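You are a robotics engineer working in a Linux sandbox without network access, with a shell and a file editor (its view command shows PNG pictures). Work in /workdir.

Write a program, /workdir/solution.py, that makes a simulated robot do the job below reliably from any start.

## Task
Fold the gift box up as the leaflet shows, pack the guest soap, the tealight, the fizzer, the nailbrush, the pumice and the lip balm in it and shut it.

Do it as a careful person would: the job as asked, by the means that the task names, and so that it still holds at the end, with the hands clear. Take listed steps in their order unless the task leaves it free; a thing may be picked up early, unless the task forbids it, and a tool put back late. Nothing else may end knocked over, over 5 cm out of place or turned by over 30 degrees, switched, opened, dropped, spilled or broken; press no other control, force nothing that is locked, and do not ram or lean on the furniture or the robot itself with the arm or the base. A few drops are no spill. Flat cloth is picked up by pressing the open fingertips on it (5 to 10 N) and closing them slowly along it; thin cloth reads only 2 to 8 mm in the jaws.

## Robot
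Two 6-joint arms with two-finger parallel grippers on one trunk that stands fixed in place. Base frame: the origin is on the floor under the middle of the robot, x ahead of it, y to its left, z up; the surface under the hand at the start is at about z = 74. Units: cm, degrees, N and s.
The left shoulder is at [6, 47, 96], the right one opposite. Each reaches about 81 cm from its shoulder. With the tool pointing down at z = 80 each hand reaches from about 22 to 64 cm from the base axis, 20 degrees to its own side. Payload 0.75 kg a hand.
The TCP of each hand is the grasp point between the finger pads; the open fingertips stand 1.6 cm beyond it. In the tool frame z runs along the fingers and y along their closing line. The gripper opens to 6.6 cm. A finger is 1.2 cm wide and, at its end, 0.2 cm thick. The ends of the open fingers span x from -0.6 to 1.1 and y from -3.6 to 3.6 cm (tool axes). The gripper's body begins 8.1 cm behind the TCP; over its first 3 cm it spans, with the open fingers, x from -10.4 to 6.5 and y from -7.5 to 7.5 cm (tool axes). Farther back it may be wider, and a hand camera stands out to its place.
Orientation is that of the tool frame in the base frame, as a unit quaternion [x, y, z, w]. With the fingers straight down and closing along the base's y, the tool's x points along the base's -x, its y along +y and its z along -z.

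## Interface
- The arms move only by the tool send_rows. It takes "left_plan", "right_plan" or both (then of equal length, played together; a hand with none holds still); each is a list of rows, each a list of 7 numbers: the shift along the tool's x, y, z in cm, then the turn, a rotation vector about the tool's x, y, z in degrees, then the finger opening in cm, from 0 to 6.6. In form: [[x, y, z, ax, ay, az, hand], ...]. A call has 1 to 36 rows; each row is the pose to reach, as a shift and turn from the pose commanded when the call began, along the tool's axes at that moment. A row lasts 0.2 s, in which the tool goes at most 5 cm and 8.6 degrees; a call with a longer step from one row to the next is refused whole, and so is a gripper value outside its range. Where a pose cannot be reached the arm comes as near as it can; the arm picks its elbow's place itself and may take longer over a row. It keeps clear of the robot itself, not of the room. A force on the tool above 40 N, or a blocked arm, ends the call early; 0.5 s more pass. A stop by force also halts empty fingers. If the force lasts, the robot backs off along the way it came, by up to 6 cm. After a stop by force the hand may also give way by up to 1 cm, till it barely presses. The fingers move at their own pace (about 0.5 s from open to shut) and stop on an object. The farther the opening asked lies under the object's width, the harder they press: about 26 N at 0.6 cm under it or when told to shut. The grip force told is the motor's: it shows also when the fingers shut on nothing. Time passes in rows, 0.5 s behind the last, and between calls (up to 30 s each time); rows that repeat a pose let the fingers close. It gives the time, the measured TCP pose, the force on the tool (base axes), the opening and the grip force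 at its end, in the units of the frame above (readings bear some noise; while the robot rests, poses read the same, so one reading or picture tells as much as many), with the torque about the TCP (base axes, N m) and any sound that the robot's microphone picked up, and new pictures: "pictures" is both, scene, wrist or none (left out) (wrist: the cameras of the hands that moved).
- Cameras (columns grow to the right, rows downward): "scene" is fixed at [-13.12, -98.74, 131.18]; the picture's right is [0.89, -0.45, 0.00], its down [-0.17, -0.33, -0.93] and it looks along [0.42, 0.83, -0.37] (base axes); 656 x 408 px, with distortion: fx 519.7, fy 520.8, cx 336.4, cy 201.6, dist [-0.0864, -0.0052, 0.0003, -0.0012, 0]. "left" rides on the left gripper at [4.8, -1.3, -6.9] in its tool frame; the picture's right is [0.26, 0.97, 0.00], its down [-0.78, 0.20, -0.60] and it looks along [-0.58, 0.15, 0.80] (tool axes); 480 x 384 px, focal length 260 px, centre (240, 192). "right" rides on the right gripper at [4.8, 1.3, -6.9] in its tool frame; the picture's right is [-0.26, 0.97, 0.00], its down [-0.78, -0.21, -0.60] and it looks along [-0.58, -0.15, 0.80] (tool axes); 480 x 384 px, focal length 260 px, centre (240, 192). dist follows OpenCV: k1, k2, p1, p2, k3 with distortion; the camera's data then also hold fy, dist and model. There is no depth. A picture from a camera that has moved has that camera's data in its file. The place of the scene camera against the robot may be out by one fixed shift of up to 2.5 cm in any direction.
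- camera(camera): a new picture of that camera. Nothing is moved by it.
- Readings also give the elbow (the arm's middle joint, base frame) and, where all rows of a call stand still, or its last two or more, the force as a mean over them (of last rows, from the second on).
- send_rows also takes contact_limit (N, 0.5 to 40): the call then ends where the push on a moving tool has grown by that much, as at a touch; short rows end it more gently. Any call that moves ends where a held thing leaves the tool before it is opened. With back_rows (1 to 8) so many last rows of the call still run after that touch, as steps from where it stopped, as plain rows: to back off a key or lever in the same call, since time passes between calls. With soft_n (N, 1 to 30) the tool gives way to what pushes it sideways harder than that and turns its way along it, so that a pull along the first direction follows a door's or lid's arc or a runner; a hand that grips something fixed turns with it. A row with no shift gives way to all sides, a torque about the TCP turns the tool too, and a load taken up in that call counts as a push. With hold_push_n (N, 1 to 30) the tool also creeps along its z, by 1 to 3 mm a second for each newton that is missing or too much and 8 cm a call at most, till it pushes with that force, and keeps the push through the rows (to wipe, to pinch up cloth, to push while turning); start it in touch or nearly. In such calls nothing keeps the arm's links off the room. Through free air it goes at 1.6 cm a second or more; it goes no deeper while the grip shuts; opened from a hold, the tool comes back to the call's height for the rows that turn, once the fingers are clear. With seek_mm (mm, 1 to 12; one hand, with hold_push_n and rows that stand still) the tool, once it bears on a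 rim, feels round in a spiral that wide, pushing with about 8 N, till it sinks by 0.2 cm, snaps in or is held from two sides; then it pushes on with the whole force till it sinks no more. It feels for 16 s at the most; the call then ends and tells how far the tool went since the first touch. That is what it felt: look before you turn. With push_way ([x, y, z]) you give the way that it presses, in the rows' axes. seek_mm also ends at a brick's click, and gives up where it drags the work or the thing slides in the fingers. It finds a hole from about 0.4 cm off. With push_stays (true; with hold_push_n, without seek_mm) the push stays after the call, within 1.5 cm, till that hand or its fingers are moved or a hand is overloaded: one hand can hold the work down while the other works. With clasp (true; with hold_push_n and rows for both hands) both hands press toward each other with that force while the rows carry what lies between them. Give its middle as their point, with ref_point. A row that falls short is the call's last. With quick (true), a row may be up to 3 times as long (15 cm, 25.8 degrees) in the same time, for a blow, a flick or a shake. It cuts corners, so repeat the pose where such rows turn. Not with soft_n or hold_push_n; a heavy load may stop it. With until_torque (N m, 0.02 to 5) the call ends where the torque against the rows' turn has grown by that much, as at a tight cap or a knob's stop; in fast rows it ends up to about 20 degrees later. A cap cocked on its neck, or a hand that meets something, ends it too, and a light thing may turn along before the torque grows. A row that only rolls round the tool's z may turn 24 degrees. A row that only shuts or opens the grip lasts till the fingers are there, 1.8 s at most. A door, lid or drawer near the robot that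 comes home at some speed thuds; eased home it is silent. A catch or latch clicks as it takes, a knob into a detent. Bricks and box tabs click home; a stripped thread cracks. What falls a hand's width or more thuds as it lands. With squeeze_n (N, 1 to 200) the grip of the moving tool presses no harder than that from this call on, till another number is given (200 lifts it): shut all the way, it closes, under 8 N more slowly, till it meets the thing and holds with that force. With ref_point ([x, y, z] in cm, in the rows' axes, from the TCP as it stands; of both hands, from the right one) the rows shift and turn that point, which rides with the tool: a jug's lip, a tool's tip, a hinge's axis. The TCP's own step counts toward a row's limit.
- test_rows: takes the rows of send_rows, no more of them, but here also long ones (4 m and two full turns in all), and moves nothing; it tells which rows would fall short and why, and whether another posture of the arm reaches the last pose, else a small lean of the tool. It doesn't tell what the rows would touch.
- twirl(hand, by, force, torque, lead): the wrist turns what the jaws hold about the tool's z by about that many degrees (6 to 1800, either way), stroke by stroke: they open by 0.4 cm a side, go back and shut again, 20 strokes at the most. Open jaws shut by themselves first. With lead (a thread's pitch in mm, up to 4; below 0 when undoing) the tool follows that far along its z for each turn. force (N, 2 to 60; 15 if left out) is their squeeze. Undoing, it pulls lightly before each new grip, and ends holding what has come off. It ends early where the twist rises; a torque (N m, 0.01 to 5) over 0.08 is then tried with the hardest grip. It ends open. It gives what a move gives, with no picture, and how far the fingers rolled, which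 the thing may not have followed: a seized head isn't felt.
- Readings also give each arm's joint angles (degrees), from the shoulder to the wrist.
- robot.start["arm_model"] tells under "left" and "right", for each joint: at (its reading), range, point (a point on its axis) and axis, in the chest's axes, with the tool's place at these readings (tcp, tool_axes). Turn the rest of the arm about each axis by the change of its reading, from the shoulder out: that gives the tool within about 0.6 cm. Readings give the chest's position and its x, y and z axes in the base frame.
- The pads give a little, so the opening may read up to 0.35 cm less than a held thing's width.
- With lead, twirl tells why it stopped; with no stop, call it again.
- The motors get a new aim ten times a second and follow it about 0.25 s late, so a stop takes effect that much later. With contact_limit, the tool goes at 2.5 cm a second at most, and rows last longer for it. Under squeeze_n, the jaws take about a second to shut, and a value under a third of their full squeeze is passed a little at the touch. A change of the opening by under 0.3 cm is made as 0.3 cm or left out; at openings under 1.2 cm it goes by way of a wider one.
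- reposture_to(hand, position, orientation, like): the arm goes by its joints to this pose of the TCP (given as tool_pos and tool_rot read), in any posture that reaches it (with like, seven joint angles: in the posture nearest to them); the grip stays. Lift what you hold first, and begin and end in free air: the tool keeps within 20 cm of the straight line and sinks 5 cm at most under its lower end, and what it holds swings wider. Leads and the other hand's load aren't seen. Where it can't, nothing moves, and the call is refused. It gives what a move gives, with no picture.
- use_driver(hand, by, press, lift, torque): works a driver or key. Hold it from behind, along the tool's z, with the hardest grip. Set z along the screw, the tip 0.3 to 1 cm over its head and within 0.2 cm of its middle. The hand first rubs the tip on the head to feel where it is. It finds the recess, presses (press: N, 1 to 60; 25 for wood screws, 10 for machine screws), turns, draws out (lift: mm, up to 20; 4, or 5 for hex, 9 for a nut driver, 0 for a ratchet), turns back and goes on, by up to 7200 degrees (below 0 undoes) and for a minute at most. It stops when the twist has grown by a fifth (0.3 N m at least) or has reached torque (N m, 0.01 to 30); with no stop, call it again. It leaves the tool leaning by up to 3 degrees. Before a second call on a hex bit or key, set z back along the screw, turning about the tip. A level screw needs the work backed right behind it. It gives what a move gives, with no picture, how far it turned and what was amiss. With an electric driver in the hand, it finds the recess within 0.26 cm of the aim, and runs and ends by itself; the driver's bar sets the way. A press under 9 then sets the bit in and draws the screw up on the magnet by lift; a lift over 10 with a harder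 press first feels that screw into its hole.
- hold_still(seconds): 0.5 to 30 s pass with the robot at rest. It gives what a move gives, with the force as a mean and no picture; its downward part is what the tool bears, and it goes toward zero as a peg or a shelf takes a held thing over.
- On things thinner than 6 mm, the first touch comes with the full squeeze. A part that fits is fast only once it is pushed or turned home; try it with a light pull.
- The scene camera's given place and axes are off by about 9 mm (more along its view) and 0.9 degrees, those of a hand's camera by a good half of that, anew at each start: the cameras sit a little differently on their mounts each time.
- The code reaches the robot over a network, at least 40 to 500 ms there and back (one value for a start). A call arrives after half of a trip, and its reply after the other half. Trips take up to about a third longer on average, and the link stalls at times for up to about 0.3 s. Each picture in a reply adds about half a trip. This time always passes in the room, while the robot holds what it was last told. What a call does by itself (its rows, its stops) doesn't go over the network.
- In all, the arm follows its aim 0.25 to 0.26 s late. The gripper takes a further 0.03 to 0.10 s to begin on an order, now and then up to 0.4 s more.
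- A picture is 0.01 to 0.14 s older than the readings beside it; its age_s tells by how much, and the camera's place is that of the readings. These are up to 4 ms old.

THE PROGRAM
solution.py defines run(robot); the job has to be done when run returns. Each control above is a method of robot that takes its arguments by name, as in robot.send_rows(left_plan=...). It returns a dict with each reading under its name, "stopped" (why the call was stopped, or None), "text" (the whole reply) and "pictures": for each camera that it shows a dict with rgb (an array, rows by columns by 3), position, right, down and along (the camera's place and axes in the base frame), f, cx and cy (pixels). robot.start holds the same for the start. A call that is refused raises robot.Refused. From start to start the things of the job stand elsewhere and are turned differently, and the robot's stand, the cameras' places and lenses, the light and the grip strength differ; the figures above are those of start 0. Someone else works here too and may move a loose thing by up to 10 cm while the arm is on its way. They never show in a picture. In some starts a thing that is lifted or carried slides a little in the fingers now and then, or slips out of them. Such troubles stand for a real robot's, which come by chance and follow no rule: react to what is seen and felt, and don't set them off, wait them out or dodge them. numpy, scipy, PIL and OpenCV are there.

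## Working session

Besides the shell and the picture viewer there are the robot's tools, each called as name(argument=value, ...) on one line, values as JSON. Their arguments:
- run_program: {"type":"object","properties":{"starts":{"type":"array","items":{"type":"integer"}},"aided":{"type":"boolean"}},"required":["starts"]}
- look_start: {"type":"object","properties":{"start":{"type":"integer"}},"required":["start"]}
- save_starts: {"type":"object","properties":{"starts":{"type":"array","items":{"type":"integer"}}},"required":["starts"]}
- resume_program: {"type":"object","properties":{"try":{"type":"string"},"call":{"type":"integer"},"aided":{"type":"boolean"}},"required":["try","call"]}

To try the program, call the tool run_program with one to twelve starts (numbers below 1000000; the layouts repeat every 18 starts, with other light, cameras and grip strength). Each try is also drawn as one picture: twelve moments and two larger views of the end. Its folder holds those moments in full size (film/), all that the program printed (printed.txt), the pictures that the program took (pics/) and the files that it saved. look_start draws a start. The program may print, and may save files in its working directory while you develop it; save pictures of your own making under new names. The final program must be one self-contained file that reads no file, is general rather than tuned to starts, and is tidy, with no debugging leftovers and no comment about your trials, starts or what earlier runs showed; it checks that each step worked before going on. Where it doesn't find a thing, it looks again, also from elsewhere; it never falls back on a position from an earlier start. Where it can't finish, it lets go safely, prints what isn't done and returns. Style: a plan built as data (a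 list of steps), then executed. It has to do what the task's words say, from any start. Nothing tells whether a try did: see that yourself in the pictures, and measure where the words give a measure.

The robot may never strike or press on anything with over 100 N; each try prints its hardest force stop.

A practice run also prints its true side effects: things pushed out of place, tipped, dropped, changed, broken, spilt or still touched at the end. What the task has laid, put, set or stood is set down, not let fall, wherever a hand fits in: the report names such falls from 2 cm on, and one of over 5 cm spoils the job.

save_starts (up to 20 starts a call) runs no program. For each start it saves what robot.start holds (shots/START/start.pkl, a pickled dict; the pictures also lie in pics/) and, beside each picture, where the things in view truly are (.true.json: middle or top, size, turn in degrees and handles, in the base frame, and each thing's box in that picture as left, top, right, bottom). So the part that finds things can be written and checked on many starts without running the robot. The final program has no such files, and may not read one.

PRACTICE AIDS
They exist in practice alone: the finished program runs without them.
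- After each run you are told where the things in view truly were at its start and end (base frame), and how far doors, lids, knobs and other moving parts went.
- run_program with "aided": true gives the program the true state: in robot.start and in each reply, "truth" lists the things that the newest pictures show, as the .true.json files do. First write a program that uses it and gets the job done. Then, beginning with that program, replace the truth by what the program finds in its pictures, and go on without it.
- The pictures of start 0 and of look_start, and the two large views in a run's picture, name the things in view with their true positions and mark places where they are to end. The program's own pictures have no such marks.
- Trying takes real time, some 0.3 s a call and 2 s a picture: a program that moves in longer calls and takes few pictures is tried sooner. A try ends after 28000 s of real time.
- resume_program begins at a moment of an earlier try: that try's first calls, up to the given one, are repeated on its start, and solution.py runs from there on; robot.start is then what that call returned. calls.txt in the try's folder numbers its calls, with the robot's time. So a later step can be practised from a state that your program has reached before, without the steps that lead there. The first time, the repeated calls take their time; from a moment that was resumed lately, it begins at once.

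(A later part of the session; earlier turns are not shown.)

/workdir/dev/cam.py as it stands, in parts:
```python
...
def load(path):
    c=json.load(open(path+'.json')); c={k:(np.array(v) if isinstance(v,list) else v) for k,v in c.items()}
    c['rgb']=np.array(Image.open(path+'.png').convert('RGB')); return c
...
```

```bash
cd /workdir && cat src/g_box.py src/h_stroke.py src/i_folds.py
```

```text
# ---------------------------------------------------------------- the box, the hands' shape and what is in the way

# Each panel's parent, the middle of its crease and the way out from it on the flat blank, its length and half width.
PANELS = {"front wall": (None, (0, -7.4), (0, -1), 4.71, 9.15),
          "wall top": ("front wall", (0, -12.11), (0, -1), 0.66, 8.8),
          "inner wall": ("wall top", (0, -12.77), (0, -1), 4.63, 8.7),
          "back wall": (None, (0, 7.42), (0, 1), 4.69, 9.15),
          "lid": ("back wall", (0, 12.11), (0, 1), 13.79, 8.72),
          "flap": ("lid", (0, 25.9), (0, 1), 3.9, 7.9)}
for SIDE, SIGN in (("right", 1), ("left", -1)):
    PANELS[SIDE + " side"] = (None, (9.15 * SIGN, 0), (SIGN, 0), 4.74, 7.07)
    PANELS[SIDE + " front ear"] = (SIDE + " side", (11.52 * SIGN, -7.07), (0, -1), 5.92, 2.18)
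    PANELS[SIDE + " back ear"] = (SIDE + " side", (11.52 * SIGN, 7.07), (0, 1), 5.28, 2.18)
    PANELS[SIDE + " wing"] = ("lid", (8.72 * SIGN, 19.5), (SIGN, 0), 3.9, 5.3)


class Box:
    """Where the box lies and how far each crease is bent."""

    def __init__(self, place, angles=None):
        self.place = np.array(place, float)
        self.angles = dict.fromkeys(PANELS, 0.0) | (angles or {})

    def bent(self, angles):
        return Box(self.place, self.angles | angles)

    def point(self, x, y, z=0.0):
        return on_table(self.place, vec(x, y, z))

    def way(self, x, y, z=0.0):
        return rot_z(self.place[2]) @ vec(x, y, z)

    def carry(self, panel):
        """The shift and turn that take a panel's points on the flat blank to where they are now."""
        if panel is None:
            return self.point(0, 0), rot_z(self.place[2])
        parent, (x, y), (u, v), _, _ = PANELS[panel]
        shift, rot = self.carry(parent)
        crease, bend = vec(x, y, CARD / 2), turn(self.angles[panel] * vec(v, -u, 0))
        return shift + rot @ (crease - bend @ crease), rot @ bend

    def frame(self, panel):
        """The middle of a panel's crease, and its axes: out from the crease, along it, and off its inner face."""
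        _, (x, y), (u, v), _, _ = PANELS[panel]
        shift, rot = self.carry(panel)
        return shift + rot @ vec(x, y, CARD / 2), rot @ np.array([[u, abs(v), 0], [v, abs(u), 0], [0, 0, 1]])

    def on(self, panel, out, along=0.0, off=0.0):
        crease, axes = self.frame(panel)
        return crease + axes @ (out, along, off)

    def blocks(self, without=()):
        """The panels as blocks: middle, axes and half size."""
        blocks = [(self.point(0, 0, CARD / 2), rot_z(self.place[2]), vec(9.15, 7.4, CARD / 2))]
        for panel, (_, _, _, length, half) in PANELS.items():
            if panel not in without:
                crease, axes = self.frame(panel)
                blocks.append((crease + axes[:, 0] * length / 2, axes, vec(length / 2, half, CARD / 2)))
        return blocks


def finger_points(opening):
    """Points on the edges of the fingers, from the middle of the fingertips, and the room that each wants."""
    points = [(x, side * (opening / 2 + y), -d, 0.09 * d - 0.12)
              for d in (0, 0.6, 1.2, 1.9, 2.7, 3.6, 4.6, 5.7, 7) for side in (1, -1)
              for x in (-0.47 - 0.35 * d, 0.47 + 0.21 * d) for y in (0, min(0.26 + 0.41 * d, 2.2))]
    return np.array(points)


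def hand_balls(opening):
    """Balls that fill the hand: middle and radius."""
    fingers = [(-0.07 * d, side * (opening / 2 + 0.6 * r), -d, r) for d, r in ((1, 0.8), (3, 1.4), (5.5, 2), (8, 2.2))
               for side in (1, -1)]
    rail = [(-0.4, y, -11.2, 2.3) for y in (-5.6, -2.8, 0, 2.8, 5.6)]
    return np.array(fingers + rail + [(-8.4, 0, -11, 3), (-4.5, 0, -12.5, 2.5), (4.4, 0, -9.3, 2.6),
                                      (0, 0, -14.5, 3.7), (0, 0, -18, 3.5), (0, 0, -21.6, 3.5)])


def placed(shape, tips, rots):
    """A shape's points at one or many poses of the fingertips."""
    return np.asarray(tips)[..., None, :] + shape[:, :3] @ np.swapaxes(rots, -1, -2)


def distance(points, blocks):
    """How far each point is from the nearest block."""
    nearest = np.full(points.shape[:-1], np.inf)
    for middle, axes, half in blocks:
        beyond = np.abs((points - middle) @ axes) - half
        nearest = np.minimum(nearest, np.linalg.norm(np.maximum(beyond, 0), axis=-1) + np.minimum(beyond.max(-1), 0))
    return nearest


# ---------------------------------------------------------------- strokes: fingertip paths with forces

NONE = np.zeros(3)
ROBOT_BODY = [(vec(0, 0, 76), np.eye(3), vec(18.5, 70, 9)), (vec(0, 0, 100), np.eye(3), vec(12, 35, 40))]


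class Touch(NamedTuple):
    """A fingertip's place on a path, the box as it is then, the force, the way into what is touched, the opening,
    the hand's turn from that of the stroke, and how far up the finger the card may bear."""
    point: np.ndarray
    box: Box
    force: np.ndarray = NONE
    into: np.ndarray = -UP
    opening: float = 0.0
    pitch: np.ndarray = np.eye(3)
    span: float = 0.0


class Stroke(NamedTuple):
    """A path, the turns of the hand that may do it, the way its working finger faces and the panels it works on."""
    touches: list
    turns: np.ndarray
    facing: np.ndarray = UP
    panels: tuple = ()

    def pose(self, touch, turns):
        """The fingertips' pose at a touch, for one turn of the hand or many."""
        side = -np.sign(turns[..., 1] @ self.facing)[..., None]
        rots = touch.pitch @ turns
        x, y, z = np.moveaxis(touch.into @ rots, -1, 0)
        thick = np.maximum(y * side[..., 0], 0) if touch.opening > 0 else np.abs(y)
        flank = np.maximum(0.21 * x, -0.35 * x) + 0.41 * thick - z
        bulge = 0.47 * np.abs(x) + 0.26 * thick + touch.span * np.maximum(flank, 0)
        return touch.point - side * rots[..., 1] * touch.opening / 2 - touch.into * bulge[..., None], rots


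def ramps(facing, tilts, yaws=(0,), spins=range(-50, 51, 5)):
    """Turns of the hand in which the inner face of a finger looks a level way, tilted up like a ramp."""
    down = [np.array([[0, s, 0], [s, 0, 0], [0, 0, -1]]) for s in (1, -1)]
    return np.array([rot_z(heading(facing) + yaw) @ rot_y(-tilt) @ rot_x(spin) @ hand
                     for tilt in tilts for yaw in yaws for spin in spins for hand in down])


def pointers(leans, toward=(1, 0), spread=180):
    """Turns of the hand in which the fingers lean toward a level way, give or take a spread."""
    return np.array([leaning(heading(toward) + azimuth, lean, roll) for lean in leans
                     for azimuth in np.arange(-spread, spread + 1, 15) for roll in range(-180, 180, 20)])


def hands_apart(first, second):
    """The least gap between two sets of placed balls."""
    gaps = np.linalg.norm(first[:, None, :3] - second[None, :, :3], axis=2) - first[:, None, 3] - second[None, :, 3]
    return gaps.min()


def swept(stroke, turn_of_hand, arm=None):
    """The balls of a hand along a stroke; with an arm, where it is told to be as it presses."""
    balls = []
    for touch in stroke.touches:
        pose, shape = stroke.pose(touch, turn_of_hand), hand_balls(touch.opening)
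        pose = arm.pressing(*pose, touch.force) if arm and touch.force.any() else pose
        balls.append(np.column_stack([placed(shape, *pose), shape[:, 3]]))
    return np.concatenate(balls)


def room(tips, rots, opening, blocks, for_fingers=None):
    """The room that the hand has at each pose: that of its fingers beyond what they want, and that of its body."""
    fingers, body = finger_points(opening), hand_balls(opening)[8:]
    points, balls = placed(fingers, tips, rots), placed(body, tips, rots)
    fine = np.minimum(distance(points, blocks if for_fingers is None else for_fingers), points[..., 2] - TABLE)
    rough = np.minimum(distance(balls, blocks + ROBOT_BODY), balls[..., 2] - TABLE)
    return (fine - fingers[:, 3]).min(-1), (rough - body[:, 3]).min(-1)


def rank(arm, stroke, things):
    """The turns of the hand in which an arm can do a stroke, best first, with how good each is (0 to 1)."""
    turns, worth = stroke.turns, np.ones(len(stroke.turns))
    for touch in stroke.touches:
        worth = np.minimum(worth, (arm.reach(*stroke.pose(touch, turns))[1] - 3) / 25)
    for touch in stroke.touches:
        turns, worth = turns[worth > 0], worth[worth > 0]
        fine, rough = room(*stroke.pose(touch, turns), touch.opening, touch.box.blocks() + things,
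                           touch.box.blocks(stroke.panels) + things)
        worth = np.minimum(worth, np.where(fine < 0, -1, rough / 2))
    turns, worth = turns[worth > 0], worth[worth > 0]
    order = np.argsort(-worth, kind="stable")
    return turns[order], worth[order]


def cast(arms, work, holds, things):
    """Share a stroke and one of some holds, the earlier the better, out between the arms.
    Gives the worth, the working arm, both hands' turns and the hold."""
    best = 0, None, None, None, None
    for arm, other in (arms, arms[::-1]):
        turns, worth = rank(arm, work, things)
        paths = {}
        for place, hold in enumerate(holds):
            liking = 0.8 ** place
            if not len(turns) or liking * worth[0] <= best[0]:
                break
            held, held_worth = rank(other, hold, things)
            shape = hand_balls(hold.touches[-1].opening)
            balls = placed(shape, *hold.pose(hold.touches[-1], held))
            for k in np.unique(np.geomspace(1, len(turns), 16).astype(int) - 1):
                if not len(held) or liking * worth[k] <= best[0]:
                    break
                if k not in paths:
                    paths[k] = np.concatenate([swept(work, turns[k]), swept(work, turns[k], arm) - (0, 0, 0, 1.5)])
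                gaps = (cdist(balls.reshape(-1, 3), paths[k][:, :3]) - paths[k][:, 3]).min(1).reshape(len(held), -1)
                both = liking * np.minimum(np.minimum(held_worth, worth[k]), (gaps - shape[:, 3]).min(1) / 3)
                if both.max() > best[0]:
                    best = both.max(), arm, turns[k], held[both.argmax()], hold
    return best


# ---------------------------------------------------------------- the strokes that fold the box

def torque(panel, angle):
    """What a fresh crease resists with at an angle, in N cm."""
    return PANELS[panel][4] * np.interp(angle, (0, 16, 90, 160), (0, 3.3, 3.5, 5.6))


def holding(box, x, y, force, states=()):
    """Shut fingers that press the card to the table."""
    point = box.point(x, y, CARD)
    touches = [Touch(point + 7 * UP, box)] + [Touch(point + 0.7 * UP, state) for state in states]
    touches += [Touch(point + 0.7 * UP, box), Touch(point, box, -5 * UP), Touch(point, box, -force * UP)]
    return Stroke(touches, pointers((20, 30, 38)))


def prying(box, panel, along, hinge=None, push=10.0):
    """A finger slides up to a flat panel's edge, sinks its pad below it, pushes on it, lifts it and lets it down."""
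    hinge, length = hinge or panel, PANELS[panel][3]
    out = box.bent({hinge: 0, panel: 0}).frame(panel)[1][:, 0]
    edge = box.on(panel, length, along, -CARD / 2) * (1, 1, 0) + TABLE * UP
    lever = (edge - box.frame(hinge)[0]) @ out
    touches = [Touch(edge + 1.3 * out + 6 * UP, box), Touch(edge + 1.3 * out + UP, box),
               Touch(edge + 1.3 * out, box, -6 * UP), Touch(edge + 0.6 * out, box, -3 * UP - 4 * out),
               Touch(edge, box, -2 * UP - push * out), Touch(edge, box, -20 * UP - push * out),
               Touch(edge, box, -2 * UP - push * out)]
    for a in (4, 8, 12, 17, 24, 32):
        state = box.bent({hinge: box.angles[hinge] + a})
        point = edge + state.on(panel, length, along) - box.on(panel, length, along)
        touches.append(Touch(point, state, (torque(hinge, a) / lever + 2 - push * sin(a)) * UP - push * out,
                             pitch=turn(min(1.5 * a, 15) * np.cross(UP, out))))
    touches += [touches[-1]._replace(force=NONE), Touch(point + 2.5 * out, box), Touch(edge + 1.5 * out + 2 * UP, box)]
    touches = [touch._replace(opening=WIDE_OPEN) for touch in touches]
    return Stroke(touches, ramps(-out, (5,)), -out, (panel,))


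def bending(box, panel, along, angle):
    """A finger gets under a panel's raised edge, carries it up and over, and goes back."""
    length, begin = PANELS[panel][3], box.angles[panel]
    out = box.bent({panel: 0}).frame(panel)[1][:, 0]
    under = box.on(panel, length, along) * (1, 1, 0) + (TABLE + 0.1) * UP

    def at(a, share=1.0):
        state = box.bent({panel: a})
        normal = state.frame(panel)[1][:, 2]
        if a < 90:
            point = state.on(panel, length, along, -CARD / 2)
            return Touch(point - UP * min(1.5, point[2] - under[2]), state, share * torque(panel, a) / length * normal)
        return Touch(state.on(panel, length - 1.5, along, -CARD / 2), state,
                     share * torque(panel, a) / (length - 1.2) * normal, normal)

    start = [Touch(under + 1.5 * out + 6 * UP, box), Touch(under + 1.5 * out, box), Touch(under, box, -5 * out)]
    over = [at(a) for a in (30, 45, 60, 75, *np.linspace(90, angle, 5))]
    back = [at(angle - 25, 0.5), at(angle - 50, 0.2), at(angle - 80, 0), at(angle - 100, 0)]
    back.append(back[-1]._replace(point=back[-1].point + 5 * UP))
    touches = [touch._replace(opening=WIDE_OPEN) for touch in start + over + back]
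    return Stroke(touches, ramps(-out, (8, 14, 20, 28), (0, -12, 12)), -out, (panel,))


def sweeping(box, ear, angle):
    """Shut fingers push an ear round its upright crease, low and far out so that its side stays, and go back."""
    side, radius = PANELS[ear][0], PANELS[ear][3] - 1.3

    def at(a, away=0.0, push=1.0):
        state = box.bent({ear: a})
        crease, axes = state.frame(ear)
        point = crease + radius * axes[:, 0] - (CARD / 2 + away) * axes[:, 2]
        return Touch(point - 0.9 * UP, state, push * torque(ear, max(a, 0)) / radius * axes[:, 2], axes[:, 2], span=1.8)

    begin = box.angles[ear]
    first, last = at(begin, 1.5, 0), at(angle - 85, 0.8, 0)
    touches = [at(a) for a in np.linspace(begin + 5, angle, 8)] + [at(angle - 25, 0, 0.5), at(angle - 50, 0, 0), last]
    touches = [first._replace(point=first.point + 6 * UP), first, *touches]
    done = box.bent({ear: 90, side: 90})
    inward, end = done.frame(side)[1][:, 2], np.sign(PANELS[ear][1][1]) * 6.3
    for along, off, force in ((1.7 * end, 2, 0), (end, 2, 0), (end, CARD / 2, 4), (end, 2, 0)):
        touches.append(Touch(done.on(side, 3.2, along, -off), done, force * inward, inward, span=1.8))
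    touches.append(touches[-1]._replace(point=touches[-1].point + 5 * UP))
    return Stroke(touches, pointers((30, 38, 45), -box.bent({ear: 0}).frame(ear)[1][:, 0], 15), UP, (ear, side))


def rolling(box):
    """One finger raises the front wall and turns the inner wall over; with the other it pinches the two together."""
    out = box.way(0, -1)
    under = box.on("inner wall", 4.63) * (1, 1, 0) + (TABLE + 0.3) * UP

    def state(wall, fold):
        top = min(max(fold / 2, fold - 14), 90)
        return box.bent({"front wall": wall, "wall top": top, "inner wall": fold - top})

    def tilted(angle):
        return turn(angle * np.cross(UP, out))

    touches = [Touch(under + 1.5 * out + 6 * UP, box, pitch=tilted(40)), Touch(under + 1.5 * out, box, pitch=tilted(40)),
               Touch(under, box, -2 * out, pitch=tilted(40))]
    for wall, opening in ((25, 0), (40, 1.5), (55, 3.0), (72, 4.5)):
        now = state(wall, 13)
        touches.append(Touch(now.on("inner wall", 4.63, 0, -CARD / 2) - 1.6 * UP, now,
                             3.3 * now.frame("inner wall")[1][:, 2], -UP, opening, tilted(40)))
    for fold, tilt in ((30, 40), (50, 40), (70, 35), (90, 25), (110, 10), (128, 0), (143, 0)):
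        now = state(90, fold)
        lever = np.interp(fold, (30, 110, 143), (3.3, 3.4, 4.4))
        normal, point = now.frame("inner wall")[1][:, 2], now.on("inner wall", lever, 0, -CARD / 2)
        force = 24 / lever * normal
        opening = ((box.point(0, -7.55) - point) @ out) / cos(tilt) + np.interp(fold, (30, 50, 110), (2, 1.2, 0))
        if fold > 90:
            force = force * UP - 5 * out
        touches.append(Touch(point, now, force, normal, opening, tilted(tilt)))
    for opening, press in ((3.3, 7), (2.5, 2), (1.8, 0), (1.2, 0)):
        touches.append(Touch(box.point(0, opening - 7.55, CARD), now, -press * UP - 4 * out, opening=opening))
    return Stroke(touches, ramps(out, (0,), spins=range(-30, 31, 5)), out, ("front wall", "wall top", "inner wall"))
```

```bash
cd /workdir && cat src/j_work.py exp/lib.py dev/harness.py dev/build.py dev/dry.py
```

```text
# ---------------------------------------------------------------- moving among the things on the table

HOME = vec(25, -5, 90, 0, 80, 0)


class Bench:
    """Both hands at the box: what is known of the table, and the moves that all steps are made of."""

    def __init__(self, hands, box):
        self.hands = hands
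        self.box = box
        self.things = []
        self.holder = None
        self.depth = dict.fromkeys(hands.arms, 0.0)

    def clearance(self, arm, course, opening):
        """The least room that a hand has on a course of joint readings."""
        tips, rots = map(np.array, zip(*(arm.pose(q) for q in course)))
        fine, rough = room(tips, rots, opening, self.box.blocks() + self.things)
        other = self.hands.other(arm)
        mine, theirs = hand_balls(opening), hand_balls(other.opening)
        gaps = cdist(placed(mine, tips, rots).reshape(-1, 3), placed(theirs, *other.pose())) - theirs[:, 3]
        return np.min([fine, rough, (gaps.min(1).reshape(len(tips), -1) - mine[:, 3]).min(1)], 0)

    def route(self, arm, q, opening):
        """Rows that take an arm through free air to these readings."""
        def leg(begin, end):
            for lift in (0, 4, 8, 14, 22, 32):
                times = np.linspace(0, 1, 17)[:, None]
                course = begin + (end - begin) * times - lift * np.sin(np.pi * times) * (0, 1, 0, 0, 0, 0)
                free = self.clearance(arm, course, max(opening, arm.opening))
                if np.all(free >= np.minimum(1.5, np.minimum(free[0] + 6 * times[:, 0], free[-1] + 6 - 6 * times[:, 0]))
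                          - 0.01):
                    return self.hands.follow(arm, course, opening)

        def raised(joints):
            return joints - (8, 12, 0, 0, 0, 0)

        def parked(joints):
            return np.append(HOME[:5], joints[5])

        for stops in ([], [raised(arm.aim), raised(q)], [raised(arm.aim), parked(arm.aim), parked(q), raised(q)]):
            stops = [arm.aim] + stops + [q]
            legs = [leg(a, b) for a, b in zip(stops, stops[1:])]
            if all(legs):
                return sum(legs, [])
        raise Failed("the %s hand finds no free way" % arm.name)

    def travel(self, arm, tip, rot, opening):
        self.hands.anchor(arm)
        if not self.hands.play({arm: self.route(arm, arm.reach(tip, rot)[0], opening)}):
            raise Failed("the %s hand was stopped on its way" % arm.name)

    def park(self, arm):
        self.travel(arm, *arm.pose(np.append(HOME[:5], arm.aim[5])), arm.opening)

    def aim(self, arm, stroke, turn_of_hand, touch):
        tip, rot = stroke.pose(touch, turn_of_hand)
        return *arm.pressing(tip + self.depth[arm] * UP, rot, touch.force), touch.opening

    def run(self, arm, stroke, turn_of_hand, touches, speed=5.0, rest=1, **options):
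        """Play touches of a stroke, while the holding hand leans against their level push."""
        plans = {arm: []}
        for touch in touches:
            rows = self.hands.line(arm, [self.aim(arm, stroke, turn_of_hand, touch)], speed, (plans[arm] or [None])[-1])
            plans[arm] += rows
            if self.holder and self.holder[0] is not arm:
                other, hold, held = self.holder
                press = hold.touches[-1]
                press = press._replace(force=press.force - touch.force * (0.6, 0.6, 0))
                begin = plans.setdefault(other, [])[-1][0] if plans.get(other) else other.aim
                end = other.reach(*self.aim(other, hold, held, press)[:2])[0]
                plans[other] = plans.get(other, []) + [(begin + (end - begin) * (k + 1) / len(rows), other.opening)
                                                       for k in range(len(rows))]
        plans = {mover: rows for mover, rows in plans.items()
                 if mover is arm or max(np.abs(q - mover.aim).max() for q, _ in rows) > 0.15}
        return self.hands.play(plans, rest, **options)

    def miss(self, arm, stroke, turn_of_hand, touch):
        """How far the fingertip is from where a touch wants it."""
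        tip, rot = arm.pose()
        return tip - self.depth[arm] * UP - stroke.pose(touch, touch.pitch.T @ rot)[0]

    def drive(self, arm, stroke, turn_of_hand, touches, most=14.0):
        """Play touches one by one and adapt the push so that the fingertip keeps up. Gives the last lag."""
        extra = 0.0
        for k, touch in enumerate(touches + touches[-1:] * 3):
            way = unit(touch.force)
            if not self.run(arm, stroke, turn_of_hand, [touch._replace(force=touch.force + extra * way)], 6.0, 0):
                raise Failed("the %s hand was stopped" % arm.name)
            lag = -self.miss(arm, stroke, turn_of_hand, touch) @ way
            if k >= len(touches) - 1 and lag < 0.25:
                break
            give = (arm.pose(arm.joints + arm.give(arm.joints) @ way)[0] - arm.pose()[0]) @ way
            extra = np.clip(extra + 0.6 * lag / give, -0.7 * np.linalg.norm(touch.force), most)
        return lag

    def drag(self, shift):
        """The holding hand slides the box over the table."""
        arm, hold, held = self.holder
        press = hold.touches[-1]
        begin, arm.steady = arm.pose()[0], False
        pull = press._replace(force=2.5 * unit(shift) - 7 * UP)
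        self.run(arm, hold, held, [pull, pull._replace(point=press.point + shift),
                                   press._replace(point=press.point + shift, force=-7 * UP)], 4)
        moved = (arm.pose()[0] - begin) * (1, 1, 0)
        self.box = Box(self.box.place + moved, self.box.angles)
        self.holder = arm, hold._replace(touches=[t._replace(point=t.point + moved) for t in hold.touches]), held

    def enter(self, arm, stroke, turn_of_hand):
        first = stroke.touches[0]
        self.travel(arm, *stroke.pose(first, turn_of_hand), first.opening)

    def let_go(self):
        """The holding hand leaves the box."""
        if self.holder:
            arm, hold, turn_of_hand = self.holder
            arm.steady = False
            self.run(arm, hold, turn_of_hand, [hold.touches[-2], hold.touches[-3], hold.touches[0]], 8, 0)
            self.holder = None

    def prepare(self, work, holds):
        """Choose the arms, put a hold on and bring the working hand to its start. Gives that arm and its turn."""
        worth, arm, turn_of_hand, held, hold = cast(self.hands.arms, work, holds, self.things)
        if arm is None:
            raise Failed("no way was found for the hands")
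        print('cast %.2f %s hold %d lean %.0f' % (worth, arm.name, [h is hold for h in holds].index(True), np.degrees(np.arccos(-turn_of_hand[2, 2]))))
        other = self.hands.other(arm)
        self.let_go()
        self.park(arm)
        self.enter(other, hold, held)
        self.run(other, hold, held, hold.touches[-3:-2], 10)
        self.run(other, hold, held, hold.touches[-2:], 3)
        self.holder, other.steady = (other, hold, held), True
        self.enter(arm, work, turn_of_hand)
        return arm, turn_of_hand
def wait(rec,b,arm,s):
    rec.hold_still(seconds=s); rec.camera(camera='scene'); print(' held',rec.news())
def learn(rec,b,*ps):
    for q in ps: b.box.angles[q]=rec.truth[q]['now']
def retruth(rec,b):
    t=rec.truth['gift box']; b.box=Box(vec(*t['centre'][:2],t['yaw'])+OFFSET,b.box.angles)
OFFSET=(0.5,0.05,0.6)
def pry(rec,b,arm,T,p,along,hinge=None,push=10,tries=3):
    for k in range(tries):
        w=prying(b.box,p,along,hinge,push); t=w.touches; out=-w.facing
        b.run(arm,w,T,t[1:3]); m=b.miss(arm,w,T,t[2]); b.depth[arm]+=m[2]
        b.run(arm,w,T,t[3:7],rest=1,pictures='scene'); m=b.miss(arm,w,T,t[6])
        print(' depth %.2f edge out %.2f up %.2f'%(b.depth[arm],m@out,m[2]),'sig',rec.fresh.get(hinge or p,{}).get('now'),end='')
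        b.run(arm,w,T,t[7:13],1.2,pictures='scene'); tell(rec,b,arm,w,T,t[12],' lift')
        ok=(b.miss(arm,w,T,t[12])-m)@out>-1.5
        b.run(arm,w,T,t[13:],8,pictures='scene'); print(' free',ok,rec.news()); retruth(rec,b)
        if ok: return True
def bend(rec,b,arm,w,T,hold):
    t=w.touches
    b.run(arm,w,T,t[1:7])
    b.drive(arm,w,T,t[7:12])
    wait(rec,b,arm,hold)
    b.run(arm,w,T,t[12:],pictures='scene'); print(' free',rec.news())
def side(rec,b,p,along,holds,hold=0.5,angle=155):
    w=prying(b.box,p,along); w2=bending(b.box.bent({p:12}),p,along,angle)
    arm,T=b.prepare(w._replace(touches=w.touches+w2.touches),[holding(b.box,*h,24) for h in holds])
    snap(rec,b.hands,''); retruth(rec,b)
    pry(rec,b,arm,T,p,along)
    bend(rec,b,arm,bending(b.box.bent({p:12}),p,along,angle),T,hold)
    learn(rec,b,p,*[q for q in PANELS if PANELS[q][0]==p and q in rec.truth]); retruth(rec,b)
def ear(rec,b,p,angle):
    w=sweeping(b.box,p,angle); t=w.touches; sx=1 if 'right' in p else -1; sy=1 if 'back' in p else -1
    arm,T=b.prepare(w,[holding(b.box,-sx*x,-sy*y,15) for x,y in ((2,2),(4,4),(0,5))])
    b.run(arm,w,T,t[1:10],8,3,pictures='scene'); tell(rec,b,arm,w,T,t[9],'end')
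    b.run(arm,w,T,t[10:13],8,pictures='scene'); print(' free',rec.news())
    b.run(arm,w,T,t[13:],6,pictures='scene'); print(' pushed',rec.news())
    learn(rec,b,p,PANELS[p][0])

def front(rec,b):
    w=prying(b.box,'inner wall',0,'front wall',8); w2=rolling(b.box.bent({'front wall':10}))
    holds=[holding(b.box,0,y,20) for y in (4,6)]
    arm,T=b.prepare(w,holds); snap(rec,b.hands,''); retruth(rec,b)
    pry(rec,b,arm,T,'inner wall',0,'front wall',8); learn(rec,b,'front wall','wall top','inner wall')
    keep(rec,b,'pried'); roll(rec,b)
def roll(rec,b):
    w=rolling(b.box); t=w.touches
    arm,T=b.prepare(w,[holding(b.box,0,y,22) for y in (1,3,5)]); snap(rec,b.hands,''); retruth(rec,b); w=rolling(b.box); t=w.touches
    keep(rec,b,'rollstart',T=T)
    for i,j in ((1,7),(7,8),(8,9),(9,10),(10,11),(11,12),(12,13),(13,14),(14,15),(15,16)):
        b.run(arm,w,T,t[i:j],3,pictures='scene'); tell(rec,b,arm,w,T,t[j-1],'roll gap %.2f/%.2f'%(arm.gap,arm.opening))
    keep(rec,b,'pinched',T=T)
    b.run(arm,w,T,[t[-1]._replace(opening=0.0,force=NONE,point=t[-1].point+0.48*w.facing)],3,3,pictures='both'); tell(rec,b,arm,w,T,t[-1],'shut gap %.2f'%arm.gap)
    tip,rot=arm.goal
    b.hands.move(arm,[(tip,rot,2.5),(tip,rot,2.5),(tip,rot,2.5)],pictures='scene'); print('opened',rec.news())
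    b.hands.move(arm,[(tip+7*UP,rot,2.5)],pictures='both'); print('up',rec.news())

import pickle, base64, zlib, time
np.set_printoptions(suppress=True, linewidth=200, precision=2)
class Rec:
    """records every call"""
    def __init__(s, robot, n0=0):
        s.robot=robot; s.start=robot.start; s.Refused=robot.Refused; s.log=[]; s.n=n0; s.truth={}; s.fresh={}; s.hands=None
        s.eat(robot.start)
    def eat(s, r):
        if r.get('truth') and r.get('pictures'):
            s.fresh={t['name'].replace('gift box ',''):t for t in r['truth']}; s.truth.update(s.fresh)
    def __getattr__(s, k):
        f=getattr(s.robot,k)
        def g(**kw):
            r=f(**kw); s.n+=1; s.eat(r)
            e=dict(n=s.n,call=k,kw=kw,reply={a:b for a,b in r.items() if a!='pictures'},pics=list(r.get('pictures',{})))
            if s.hands is not None: e['arms']={a.name:dict(aim=a.aim.copy(),cal=a.calibration.copy(),drag=a.drag.copy()) for a in s.hands.arms}
            s.log.append(e)
            if r.get('stopped') or 'out of reach' in r.get('text','') or 'sound' in r.get('text',''):
                print('  !!',s.n,r.get('stopped'),[l for l in r['text'].split('\n') if 'reach' in l or 'sound' in l])
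            return r
        return g
    def save(s): pickle.dump(s.log,open('log.pkl','wb'))
    def angles(s):
        ab=lambda k:''.join(w[0] for w in k.split()).upper() if ' ' in k else k
        b=s.fresh.get('gift box',{})
        return ' '.join('%s=%.0f'%(ab(k),t['now']) for k,t in sorted(s.fresh.items()) if 'now' in t)+' box %s %s tilt %s'%(b.get('centre'),b.get('yaw'),b.get('tilt'))
def _news(s):
    now=dict(x.split('=') for x in s.angles().split(' box')[0].split()); now['box']=s.angles().split(' box')[1]
    old=s.__dict__.setdefault('_old',{}); out=' '.join('%s=%s'%(k,v) for k,v in now.items() if old.get(k,'0')!=v.replace('-0','0') and 'None' not in v)
    old.update({k:v.replace('-0','0') for k,v in now.items()}); return out
Rec.news=_news
def truth_place(rec,b,offset=(0.5,0.05,0.6)):
    t=rec.truth['gift box']; p=vec(*t['centre'][:2],t['yaw'])+offset; print('  place',b.box.place.round(2),'->',p.round(2)); b.box=Box(p,b.box.angles)
def checkpoint(rec, hands, name, **more):
    st=dict(n=rec.n,arms=[dict(a.__dict__) for a in hands.arms],**more)
    pickle.dump(st,open('ck_%s.pkl'%name,'wb')); print('checkpoint',name,'call',rec.n,'t',hands.reply.get('time'))
def begin(robot):
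    st=pickle.loads(zlib.decompress(base64.b64decode(STATE))) if STATE else None
    rec=Rec(robot,st['n'] if st else 0); hands=Hands(rec); rec.hands=hands
    if st:
        for a,d in zip(hands.arms,st['arms']): a.__dict__.update(d)
    return rec,hands,st
def show(hands,arm,tag=''):
    p,R=arm.pose(); g,G=arm.goal
    print(tag,hands.robot.n,arm.name[0],'goal',g.round(2),'err',(p-g).round(2),turn_vector(R@G.T).round(1),'dq',(arm.joints-arm.aim).round(1),'F',arm.force,'gap',arm.gap)
def snap(rec,hands,tag,cam='scene'):
    rec.camera(camera=cam); print(tag,rec.n,rec.angles())
def hop(hands,arm,tip,rot,opening):
    q,m=arm.reach(tip,rot)
    if m<3: print('   margin',arm.name,m.round(1),q.round(0))
    return hands.swing(arm,q,opening)

def bench_of(rec,hands,st):
    b=Bench(hands,Box(st['place'],st.get('angles')))
    b.things=st.get('things') or [(np.array(c,float),rot_z(y),np.array(s)/2) for c,s,y in (((44,30.3,74.9),(5.2,3.5,1.8),-146),((43.7,20.1,74.8),(3.8,3.8,1.6),145),((55.6,30.8,74.9),(4,4,1.8),0),((61.4,-27,74.9),(5.4,2.8,1.9),167),((54,-47.4,74.9),(5,3.2,1.8),-47),((44,-40.2,74.9),(4,4,1.8),29))]
    if st.get('depth'): b.depth=dict(zip(hands.arms,st['depth']))
    if st.get('holder'):
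        i,t,rest,held=st['holder']; b.holder=hands.arms[i],Stroke([Touch(p,b.box,f) for p,f in t],*rest),held
    return b
def keep(rec,b,name,**more):
    h=b.holder and (b.hands.arms.index(b.holder[0]),[(t.point,t.force) for t in b.holder[1].touches],tuple(b.holder[1][1:]),b.holder[2])
    checkpoint(rec,b.hands,name,place=b.box.place,angles=b.box.angles,things=b.things,depth=list(b.depth.values()),holder=h,**more)
def tell(rec,b,arm,work,T,touch,tag=''):
    m=b.miss(arm,work,T,touch)@rot_z(b.box.place[2])
    print(tag,rec.n,'miss',m.round(2),'F',(arm.force@rot_z(b.box.place[2])).round(0),'|',rec.news())
# usage: build.py experiment.py [run checkpoint]
import sys,glob,base64,zlib,pickle
src=''.join(open(f).read() for f in sorted(glob.glob('/workdir/src/*.py')))
state=''
if len(sys.argv)>2:
    raw=open(f'/workdir/runs/{sys.argv[2]}/ck_{sys.argv[3]}.pkl','rb').read(); state=base64.b64encode(zlib.compress(raw)).decode()
    print('resume call',pickle.loads(raw)['n'])
out=src+'\nSTATE=%r\n'%state+open('/workdir/dev/harness.py').read()+open('/workdir/exp/lib.py').read()+open(sys.argv[1]).read()
compile(out,'solution.py','exec'); open('/workdir/solution.py','w').write(out)
# dry run of solution.py on an ideal robot (catches exceptions, prints joint margins)
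import runpy,collections,os,numpy as np,io,contextlib,traceback
os.makedirs('/tmp/dry',exist_ok=True); os.chdir('/tmp/dry')
g=runpy.run_path('/workdir/solution.py'); G=g['run'].__globals__
class T(dict):
    def __missing__(s,k): return {'now':90.0 if 'side' in k else 92.0 if 'ear' in k or 'wing' in k or 'flap' in k else 45.0,'centre':[40,-6.9,74.1],'yaw':172.0}
class Fake:
    Refused=ValueError
    def __init__(s): s.rec=None; s.rows=0; s.start=s.reply(); s.worst=[]
    def reply(s,**k):
        r={'stopped':None,'text':'','time':s.rows*0.2,'pictures':{}}
        for i,n in enumerate(('left','right')):
            q=s.rec.hands.arms[i].aim if s.rec and s.rec.hands else np.array([30,10,80,0,80,0.])
            r[n+'_joint angles']=np.insert(q,2,0); r[n+'_opening']=s.rec.hands.arms[i].opening if s.rec and s.rec.hands else 6.6; r[n+'_wrist_force']=[0,0,0]
        return r
    def send_rows(s,**k):
        s.rows+=len(k.get('left_plan') or k['right_plan'])+3
        return s.reply()
    def __getattr__(s,k): return s.reply
f=Fake(); b=G['begin']
def begin(robot):
    rec,hands,st=b(robot); f.rec=rec; rec.truth=T(); rec.truth['gift box']={'centre':[st['place'][0]-.5,st['place'][1],74.1],'yaw':st['place'][2]} if st else T()['x']; return rec,hands,st
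G['begin']=begin; G['retruth']=G['truth_place']=lambda *a,**k:None
def learn(rec,b,*ps):
    for q in ps: b.box.angles[q]={'front wall':7,'wall top':2,'inner wall':0,'back wall':50,'lid':5}.get(q,90)
    if 'side' in ps[0]: b.box.angles.update({ps[0][:-4]+e:-25 for e in ('front ear','back ear')})
G['learn']=learn
o=G['Arm'].order; seen={}
def order(self,q):
    seen.setdefault(self.name,[]).append(q); return o(self,q)
G['Arm'].order=order
buf=io.StringIO()
try:
    with contextlib.redirect_stdout(buf): g['run'](f)
    print('dry ok, %.0f s'%(f.rows*0.2))
except Exception: print(traceback.format_exc()[-500:])
print(' | '.join(l for l in buf.getvalue().split('\n') if l.startswith(('cast','plan'))))
for n,q in seen.items():
    q=np.array(q); print(n,'min',q.min(0).round(),'max',q.max(0).round(),'step',np.abs(np.diff(q,axis=0)).max(0).round() if len(q)>1 else '')
```

resume_program(try="039_start2", call=98, aided=true)

```text
start 2: the program ran to its end; ended at 308 s after 16 calls; force stops 0; side effects: gift box is still touched; picture: runs/040_start2/film.png
truly, at the start (base frame, cm): gift box middle [44.0, -4.9, 74.1], turned 172.0 degrees; guest soap middle [44.0, 30.3, 74.9], turned -146.0 degrees; gift box inside top [44.0, -5.1, 74.3], turned 172.0 degrees; tealight middle [43.7, 20.1, 74.8], turned 145.0 degrees; fizzer middle [55.6, 30.8, 74.9], turned -121.0 degrees; nailbrush middle [61.4, -27.0, 74.9], turned 167.0 degrees; pumice middle [54.0, -47.4, 74.9], turned -47.0 degrees; lip balm middle [44.0, -40.2, 74.9], turned 29.0 degrees; gift box right front ear middle [34.0, 6.6, 74.1], turned to -0.0 degrees (shut 90.0, open 0.0); gift box inner wall middle [46.1, 10.0, 74.1], turned to 0.0 degrees (shut 90.0, open 0.0); gift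 box wall top middle [45.8, 7.4, 74.1], turned to -0.0 degrees (shut 90.0, open 0.0); gift box front wall middle [45.4, 4.8, 74.1], turned to -0.0 degrees (shut 90.0, open 0.0); gift box right back ear middle [31.3, -12.9, 74.1], turned to 0.0 degrees (shut 90.0, open 0.0); gift box right side middle [32.6, -3.3, 74.1], turned to 0.0 degrees (shut 90.0, open 0.0); gift box right lid wing middle [30.9, -22.6, 74.1], turned to 0.0 degrees (shut 90.0, open 0.0); gift box back wall middle [42.7, -14.6, 74.1], turned to -0.0 degrees (shut 90.0, open 0.0)
truly, at the end (base frame, cm): gift box middle [37.3, -5.9, 74.1], turned 176.0 degrees; guest soap middle [44.0, 30.3, 74.9], turned -146.0 degrees; gift box inside top [37.3, -6.1, 74.3], turned 176.0 degrees; tealight middle [43.7, 20.1, 74.8], turned 145.0 degrees; fizzer middle [55.6, 30.8, 74.9], turned -121.0 degrees; nailbrush middle [61.4, -27.0, 74.9], turned 167.0 degrees; pumice middle [54.0, -47.4, 74.9], turned -47.0 degrees; lip balm middle [44.0, -40.2, 74.9], turned 29.0 degrees; gift box wall top middle [37.7, 1.2, 79.0], turned to 69.7 degrees (shut 90.0, open 0.0); gift box inner wall middle [37.7, 0.8, 76.8], turned to 108.4 degrees (shut 90.0, open 0.0); gift box front wall middle [37.7, 1.5, 76.5], turned to 89.8 degrees (shut 90.0, open 0.0); gift box back wall middle [36.7, -15.7, 74.2], turned to 0.0 degrees (shut 90.0, open 0.0); gift box left side middle [46.4, -6.5, 76.5], turned to 90.3 degrees (shut 90.0, open 0.0); gift box right side middle [28.1, -5.3, 76.5], turned to 90.0 degrees (shut 90.0, open 0.0); gift box left back ear middle [47.3, -15.8, 76.5], turned to -33.2 degrees (shut 90.0, open 0.0); gift box right back ear middle [26.1, -14.5, 76.5], turned to -34.9 degrees (shut 90.0,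 open 0.0)
truly, parts that move: gift box right front ear turns from 90 (shut) to 0 (open) degrees: -0 at the start, -0 to 90.2 on the way, 89.6 at the end; gift box inner wall turns from 90 (shut) to 0 (open) degrees: 0 at the start, 0 to 109.4 on the way, 108.4 at the end; gift box wall top turns from 90 (shut) to 0 (open) degrees: -0 at the start, -0.1 to 98.4 on the way, 69.7 at the end; gift box front wall turns from 90 (shut) to 0 (open) degrees: -0 at the start, -0 to 90.6 on the way, 89.8 at the end; gift box right back ear turns from 90 (shut) to 0 (open) degrees: 0 at the start, -34.9 to 0 on the way, -34.9 at the end; gift box right side turns from 90 (shut) to 0 (open) degrees: 0 at the start, 0 to 90.1 on the way, 90 at the end; gift box right lid wing turns from 90 (shut) to 0 (open) degrees: 0 at the start, 0 to 0 on the way, 0 at the end; gift box back wall turns from 90 (shut) to 0 (open) degrees: -0 at the start, -0 to 0.1 on the way, 0 at the end
roll gap 5.04/5.00 100 miss [ 0.46 -0.22 -0.83] F [ 8. -9.  6.] | FW=90 IW=12 LFE=93 LS=89 RFE=90 RS=89 WT=89 box= [37.5, -6.1, 74.1] 175.0 tilt 0
roll gap 4.19/4.12 101 miss [ 0.39  0.01 -0.44] F [  7. -16.   5.] | FW=91 IW=16 LFE=92 LS=90 RS=90 WT=98
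roll gap 4.10/4.01 102 miss [0.38 0.01 0.16] F [ 12. -24.  10.] | FW=90 IW=26 LFE=90
roll gap 3.58/3.58 103 miss [ 0.21 -0.06  0.6 ] F [ 1. -6. 14.] | IW=38 LBE=-33
roll gap 3.43/3.30 104 miss [0.16 0.05 0.01] F [-4.  3. 12.] | IW=48
roll gap 2.78/2.50 105 miss [ 0.16  0.06 -0.03] F [-10.  12.  -1.] | IW=58 WT=97
roll gap 2.24/1.80 106 miss [0.19 0.17 0.04] F [-6.  6. -5.] | FW=89 IW=74 WT=88
roll gap 1.51/1.20 107 miss [0.14 0.11 0.04] F [-6.  7. -6.] | IW=99 WT=73
checkpoint pinched call 107 t 293.5
shut gap 0.83 21 N 108 miss [ 0.12 -0.1   0.04] F [-9. 10. -3.] | FW=90 IW=109 WT=71
shut gap 0.83 22 N 109 miss [ 0.11 -0.09  0.09] F [-8.  9. -3.] | 
shut gap 0.83 21 N 110 miss [ 0.17 -0.16  0.09] F [ -7.   5. -13.] | box= [37.4, -6.0, 74.1] 176.0 tilt 0
shut gap 0.85 21 N 111 miss [ 0.51 -0.24  0.08] F [ -9.  10. -15.] | box= [37.3, -5.9, 74.2] 176.0 tilt 0
shut gap 0.85 22 N 112 miss [ 0.47 -0.29  0.03] F [ 10. -16.   8.] | box= [37.3, -5.9, 74.1] 176.0 tilt 0
opened IW=108 WT=70
up 
checkpoint rolled call 114 t 307.5
```

```bash
cd /workdir && ls runs/040_start2 runs/040_start2/pics | head -60 && python3 -c "
import pickle
L=pickle.load(open('runs/040_start2/log.pkl','rb'))
for e in L[7:11]:
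    print(e['n'],[k for k in e['reply'] if k not in ('truth',)][:0], repr(e['reply']['text'][:900]))
print(L[-1]['reply'].keys())
"
```

```text
runs/040_start2:
calls.txt
ck_pinched.pkl
ck_rolled.pkl
film
film.png
log.pkl
pics
printed.txt
solution.py

runs/040_start2/pics:
133_scene.json
133_scene.png
135_scene.json
135_scene.png
136_scene.json
136_scene.png
137_scene.json
137_scene.png
138_scene.json
138_scene.png
139_scene.json
139_scene.png
140_scene.json
140_scene.png
141_scene.json
141_scene.png
142_scene.json
142_scene.png
143_scene.json
143_scene.png
144_scene.json
144_scene.png
145_scene.json
145_scene.png
146_scene.json
146_scene.png
147_scene.json
147_scene.png
148_scene.json
148_scene.png
149_left.json
149_left.png
149_scene.json
149_scene.png
106 [] "time: 291.5\nleft_tool_pos: [37.71, -0.28, 76.16]\nleft_tool_rot: [0.006, 0.998, -0.017, 0.052]\nleft_wrist_force: [5.6, -6.6, -5.3]\nleft_wrist_torque: [-0.14, -0.24, 0.18]\nleft_opening: 2.24\nleft_finger_force: 14.3\nleft_joint angles: [57.6, 54.7, 0.0, 59.9, -4.6, 60.7, 58.9]\nleft_elbow: [21.0, 23.4, 108.5]\nright_tool_pos: [38.43, -8.73, 76.54]\nright_tool_rot: [0.887, 0.296, 0.019, -0.353]\nright_wrist_force: [-3.9, -5.0, 26.8]\nright_wrist_torque: [0.06, -0.23, -0.06]\nright_opening: 0.0\nright_finger_force: 20.5\nright_joint angles: [35.4, 42.1, 0.0, 97.3, 63.2, 44.1, 129.6]\nright_elbow: [26.0, -32.79, 114.32]\nleft joints allow a turn about the tool's z of: [230.0, -110.0]\nchest position: [-0.04, -0.01, 96.01]\nchest axes: [[1.0, 0.0, 0.0003], [0.0, 1.0, 0.0], [-0.0003, 0.0, 1.0]]"
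107 [] "time: 293.5\nleft_tool_pos: [37.73, 0.1, 76.14]\nleft_tool_rot: [0.007, 0.999, -0.014, 0.051]\nleft_wrist_force: [5.3, -7.6, -6.1]\nleft_wrist_torque: [-0.12, -0.2, 0.2]\nleft_opening: 1.51\nleft_finger_force: 11.0\nleft_joint angles: [57.3, 54.3, 0.0, 60.7, -4.5, 60.5, 58.5]\nleft_elbow: [21.0, 23.59, 108.7]\nright_tool_pos: [38.43, -8.73, 76.54]\nright_tool_rot: [0.887, 0.296, 0.019, -0.353]\nright_wrist_force: [-2.8, -4.2, 26.5]\nright_wrist_torque: [-0.01, -0.27, 0.05]\nright_opening: 0.0\nright_finger_force: 20.7\nright_joint angles: [35.4, 42.1, 0.0, 97.3, 63.2, 44.1, 129.6]\nright_elbow: [26.0, -32.79, 114.32]\nleft joints allow a turn about the tool's z of: [230.0, -110.0]\nchest position: [-0.04, 0.0, 96.01]\nchest axes: [[1.0, 0.0, 0.0003], [0.0, 1.0, -0.0001], [-0.0003, 0.0001, 1.0]]"
108 [] "time: 295.4\nleft_tool_pos: [37.79, 0.37, 76.16]\nleft_tool_rot: [0.008, 0.999, -0.012, 0.051]\nleft_wrist_force: [8.5, -10.5, -2.9]\nleft_mean force: [8.63, -11.02, -2.37]\nleft_wrist_torque: [0.3, 0.05, 0.11]\nleft_opening: 0.83\nleft_finger_force: 21.3\nleft_joint angles: [57.2, 54.0, 0.0, 61.3, -4.8, 60.5, 58.4]\nleft_elbow: [21.0, 23.68, 108.82]\nright_tool_pos: [38.44, -8.75, 76.54]\nright_tool_rot: [0.888, 0.296, 0.02, -0.353]\nright_wrist_force: [-3.1, -5.6, 26.9]\nright_mean force: [-3.22, -4.89, 26.83]\nright_wrist_torque: [0.03, -0.2, 0.0]\nright_opening: 0.0\nright_finger_force: 20.6\nright_joint angles: [35.4, 42.1, 0.0, 97.3, 63.1, 44.1, 129.6]\nright_elbow: [26.0, -32.79, 114.32]\nleft joints allow a turn about the tool's z of: [230.0, -110.0]\nchest position: [-0.04, 0.0, 96.01]\nchest axes: [[1.0, 0.0, 0.0004], [0.0, 1.0, -0.0001], [-0.0004, 0.0001, 1.0]]"
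109 [] "time: 297.3\nleft_tool_pos: [37.79, 0.37, 76.16]\nleft_tool_rot: [0.008, 0.999, -0.012, 0.051]\nleft_wrist_force: [7.7, -9.0, -2.6]\nleft_mean force: [7.63, -9.63, -3.32]\nleft_wrist_torque: [0.28, 0.04, 0.12]\nleft_opening: 0.83\nleft_finger_force: 21.5\nleft_joint angles: [57.2, 53.9, 0.0, 61.4, -4.8, 60.4, 58.4]\nleft_elbow: [21.0, 23.68, 108.82]\nright_tool_pos: [38.44, -8.74, 76.54]\nright_tool_rot: [0.887, 0.297, 0.019, -0.353]\nright_wrist_force: [-1.8, -5.2, 26.0]\nright_mean force: [-2.76, -5.04, 27.08]\nright_wrist_torque: [0.06, -0.21, -0.03]\nright_opening: 0.0\nright_finger_force: 20.1\nright_joint angles: [35.4, 42.1, 0.0, 97.3, 63.1, 44.2, 129.6]\nright_elbow: [26.0, -32.79, 114.32]\nleft joints allow a turn about the tool's z of: [230.0, -110.0]\nchest position: [-0.04, 0.0, 96.01]\nchest axes: [[1.0, 0.0, 0.0004], [0.0, 1.0, -0.0001], [-0.0004, 0.0001, 1.0]]"
dict_keys(['stopped', 'text', 'time', 'left_tool_pos', 'left_tool_rot', 'left_wrist_force', 'left_wrist_torque', 'left_opening', 'left_finger_force', 'left_joint angles', 'left_elbow', 'right_tool_pos', 'right_tool_rot', 'right_wrist_force', 'right_wrist_torque', 'right_opening', 'right_finger_force', 'right_joint angles', 'right_elbow', "left joints allow a turn about the tool's z of", 'chest position', 'chest axes', 'truth'])
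```

View /workdir/runs/040_start2/film.png

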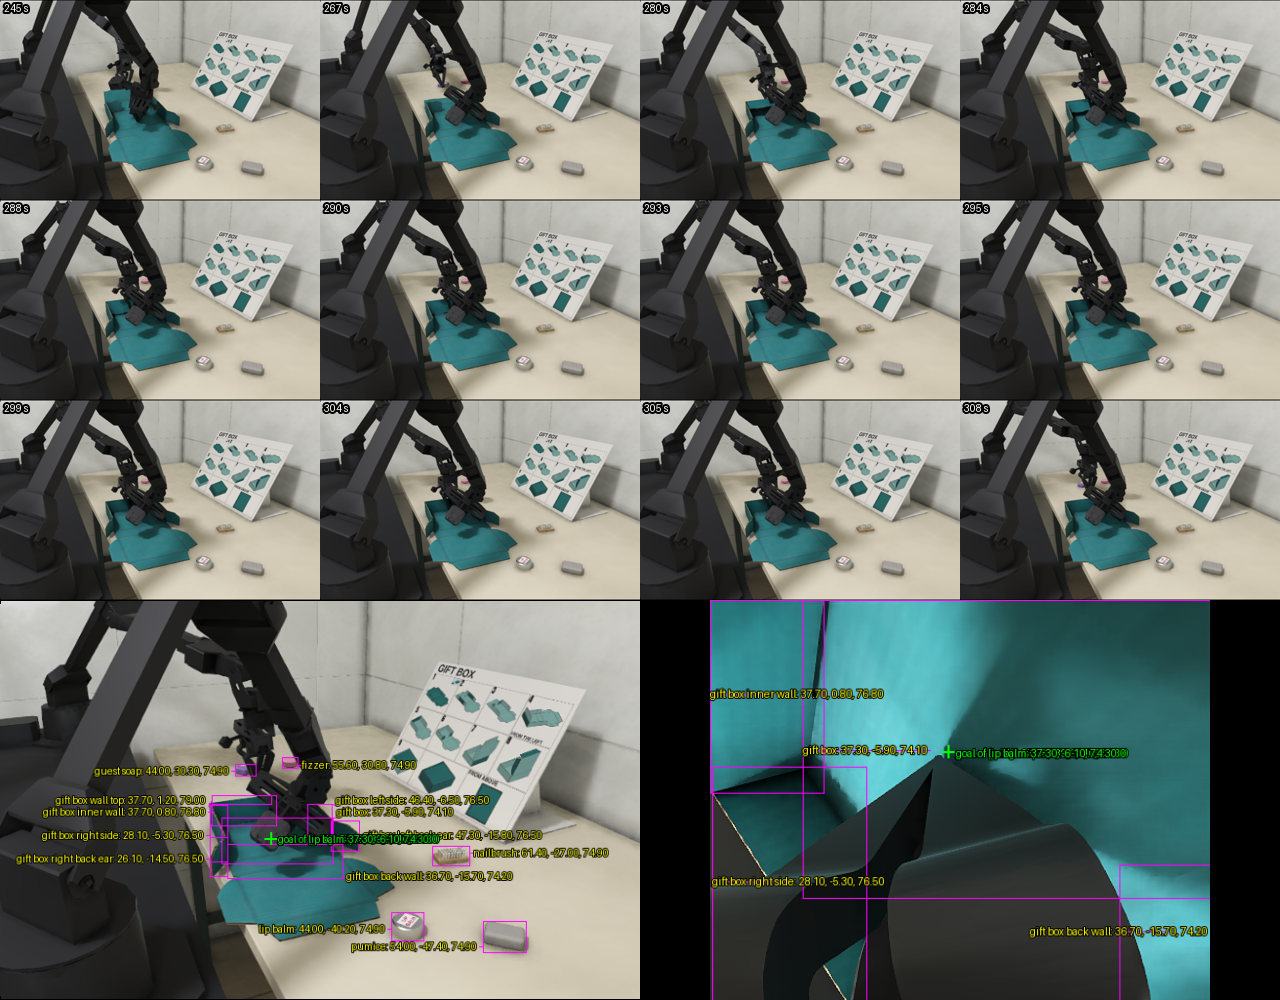

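```bash
cd /workdir && cat dev/crop.py && python3 dev/crop.py 1 2 0 0 480 384 runs/040_start2/pics/149_left.png
```

```text
# crop.py cols scale x0 y0 x1 y1 files -> v/a.png
import sys,os
from PIL import Image,ImageDraw
c,sc=int(sys.argv[1]),float(sys.argv[2]); b=tuple(map(int,sys.argv[3:7])); fs=sys.argv[7:]
w,h=int((b[2]-b[0])*sc),int((b[3]-b[1])*sc)
W=Image.new('RGB',(w*min(c,len(fs)),h*((len(fs)+c-1)//c)))
for k,f in enumerate(fs):
    i=Image.open(f).convert('RGB').crop(b).resize((w,h),Image.LANCZOS); ImageDraw.Draw(i).text((2,2),os.path.basename(f),fill=(255,0,255)); W.paste(i,(w*(k%c),h*(k//c)))
W.save('/workdir/v/a.png')
```

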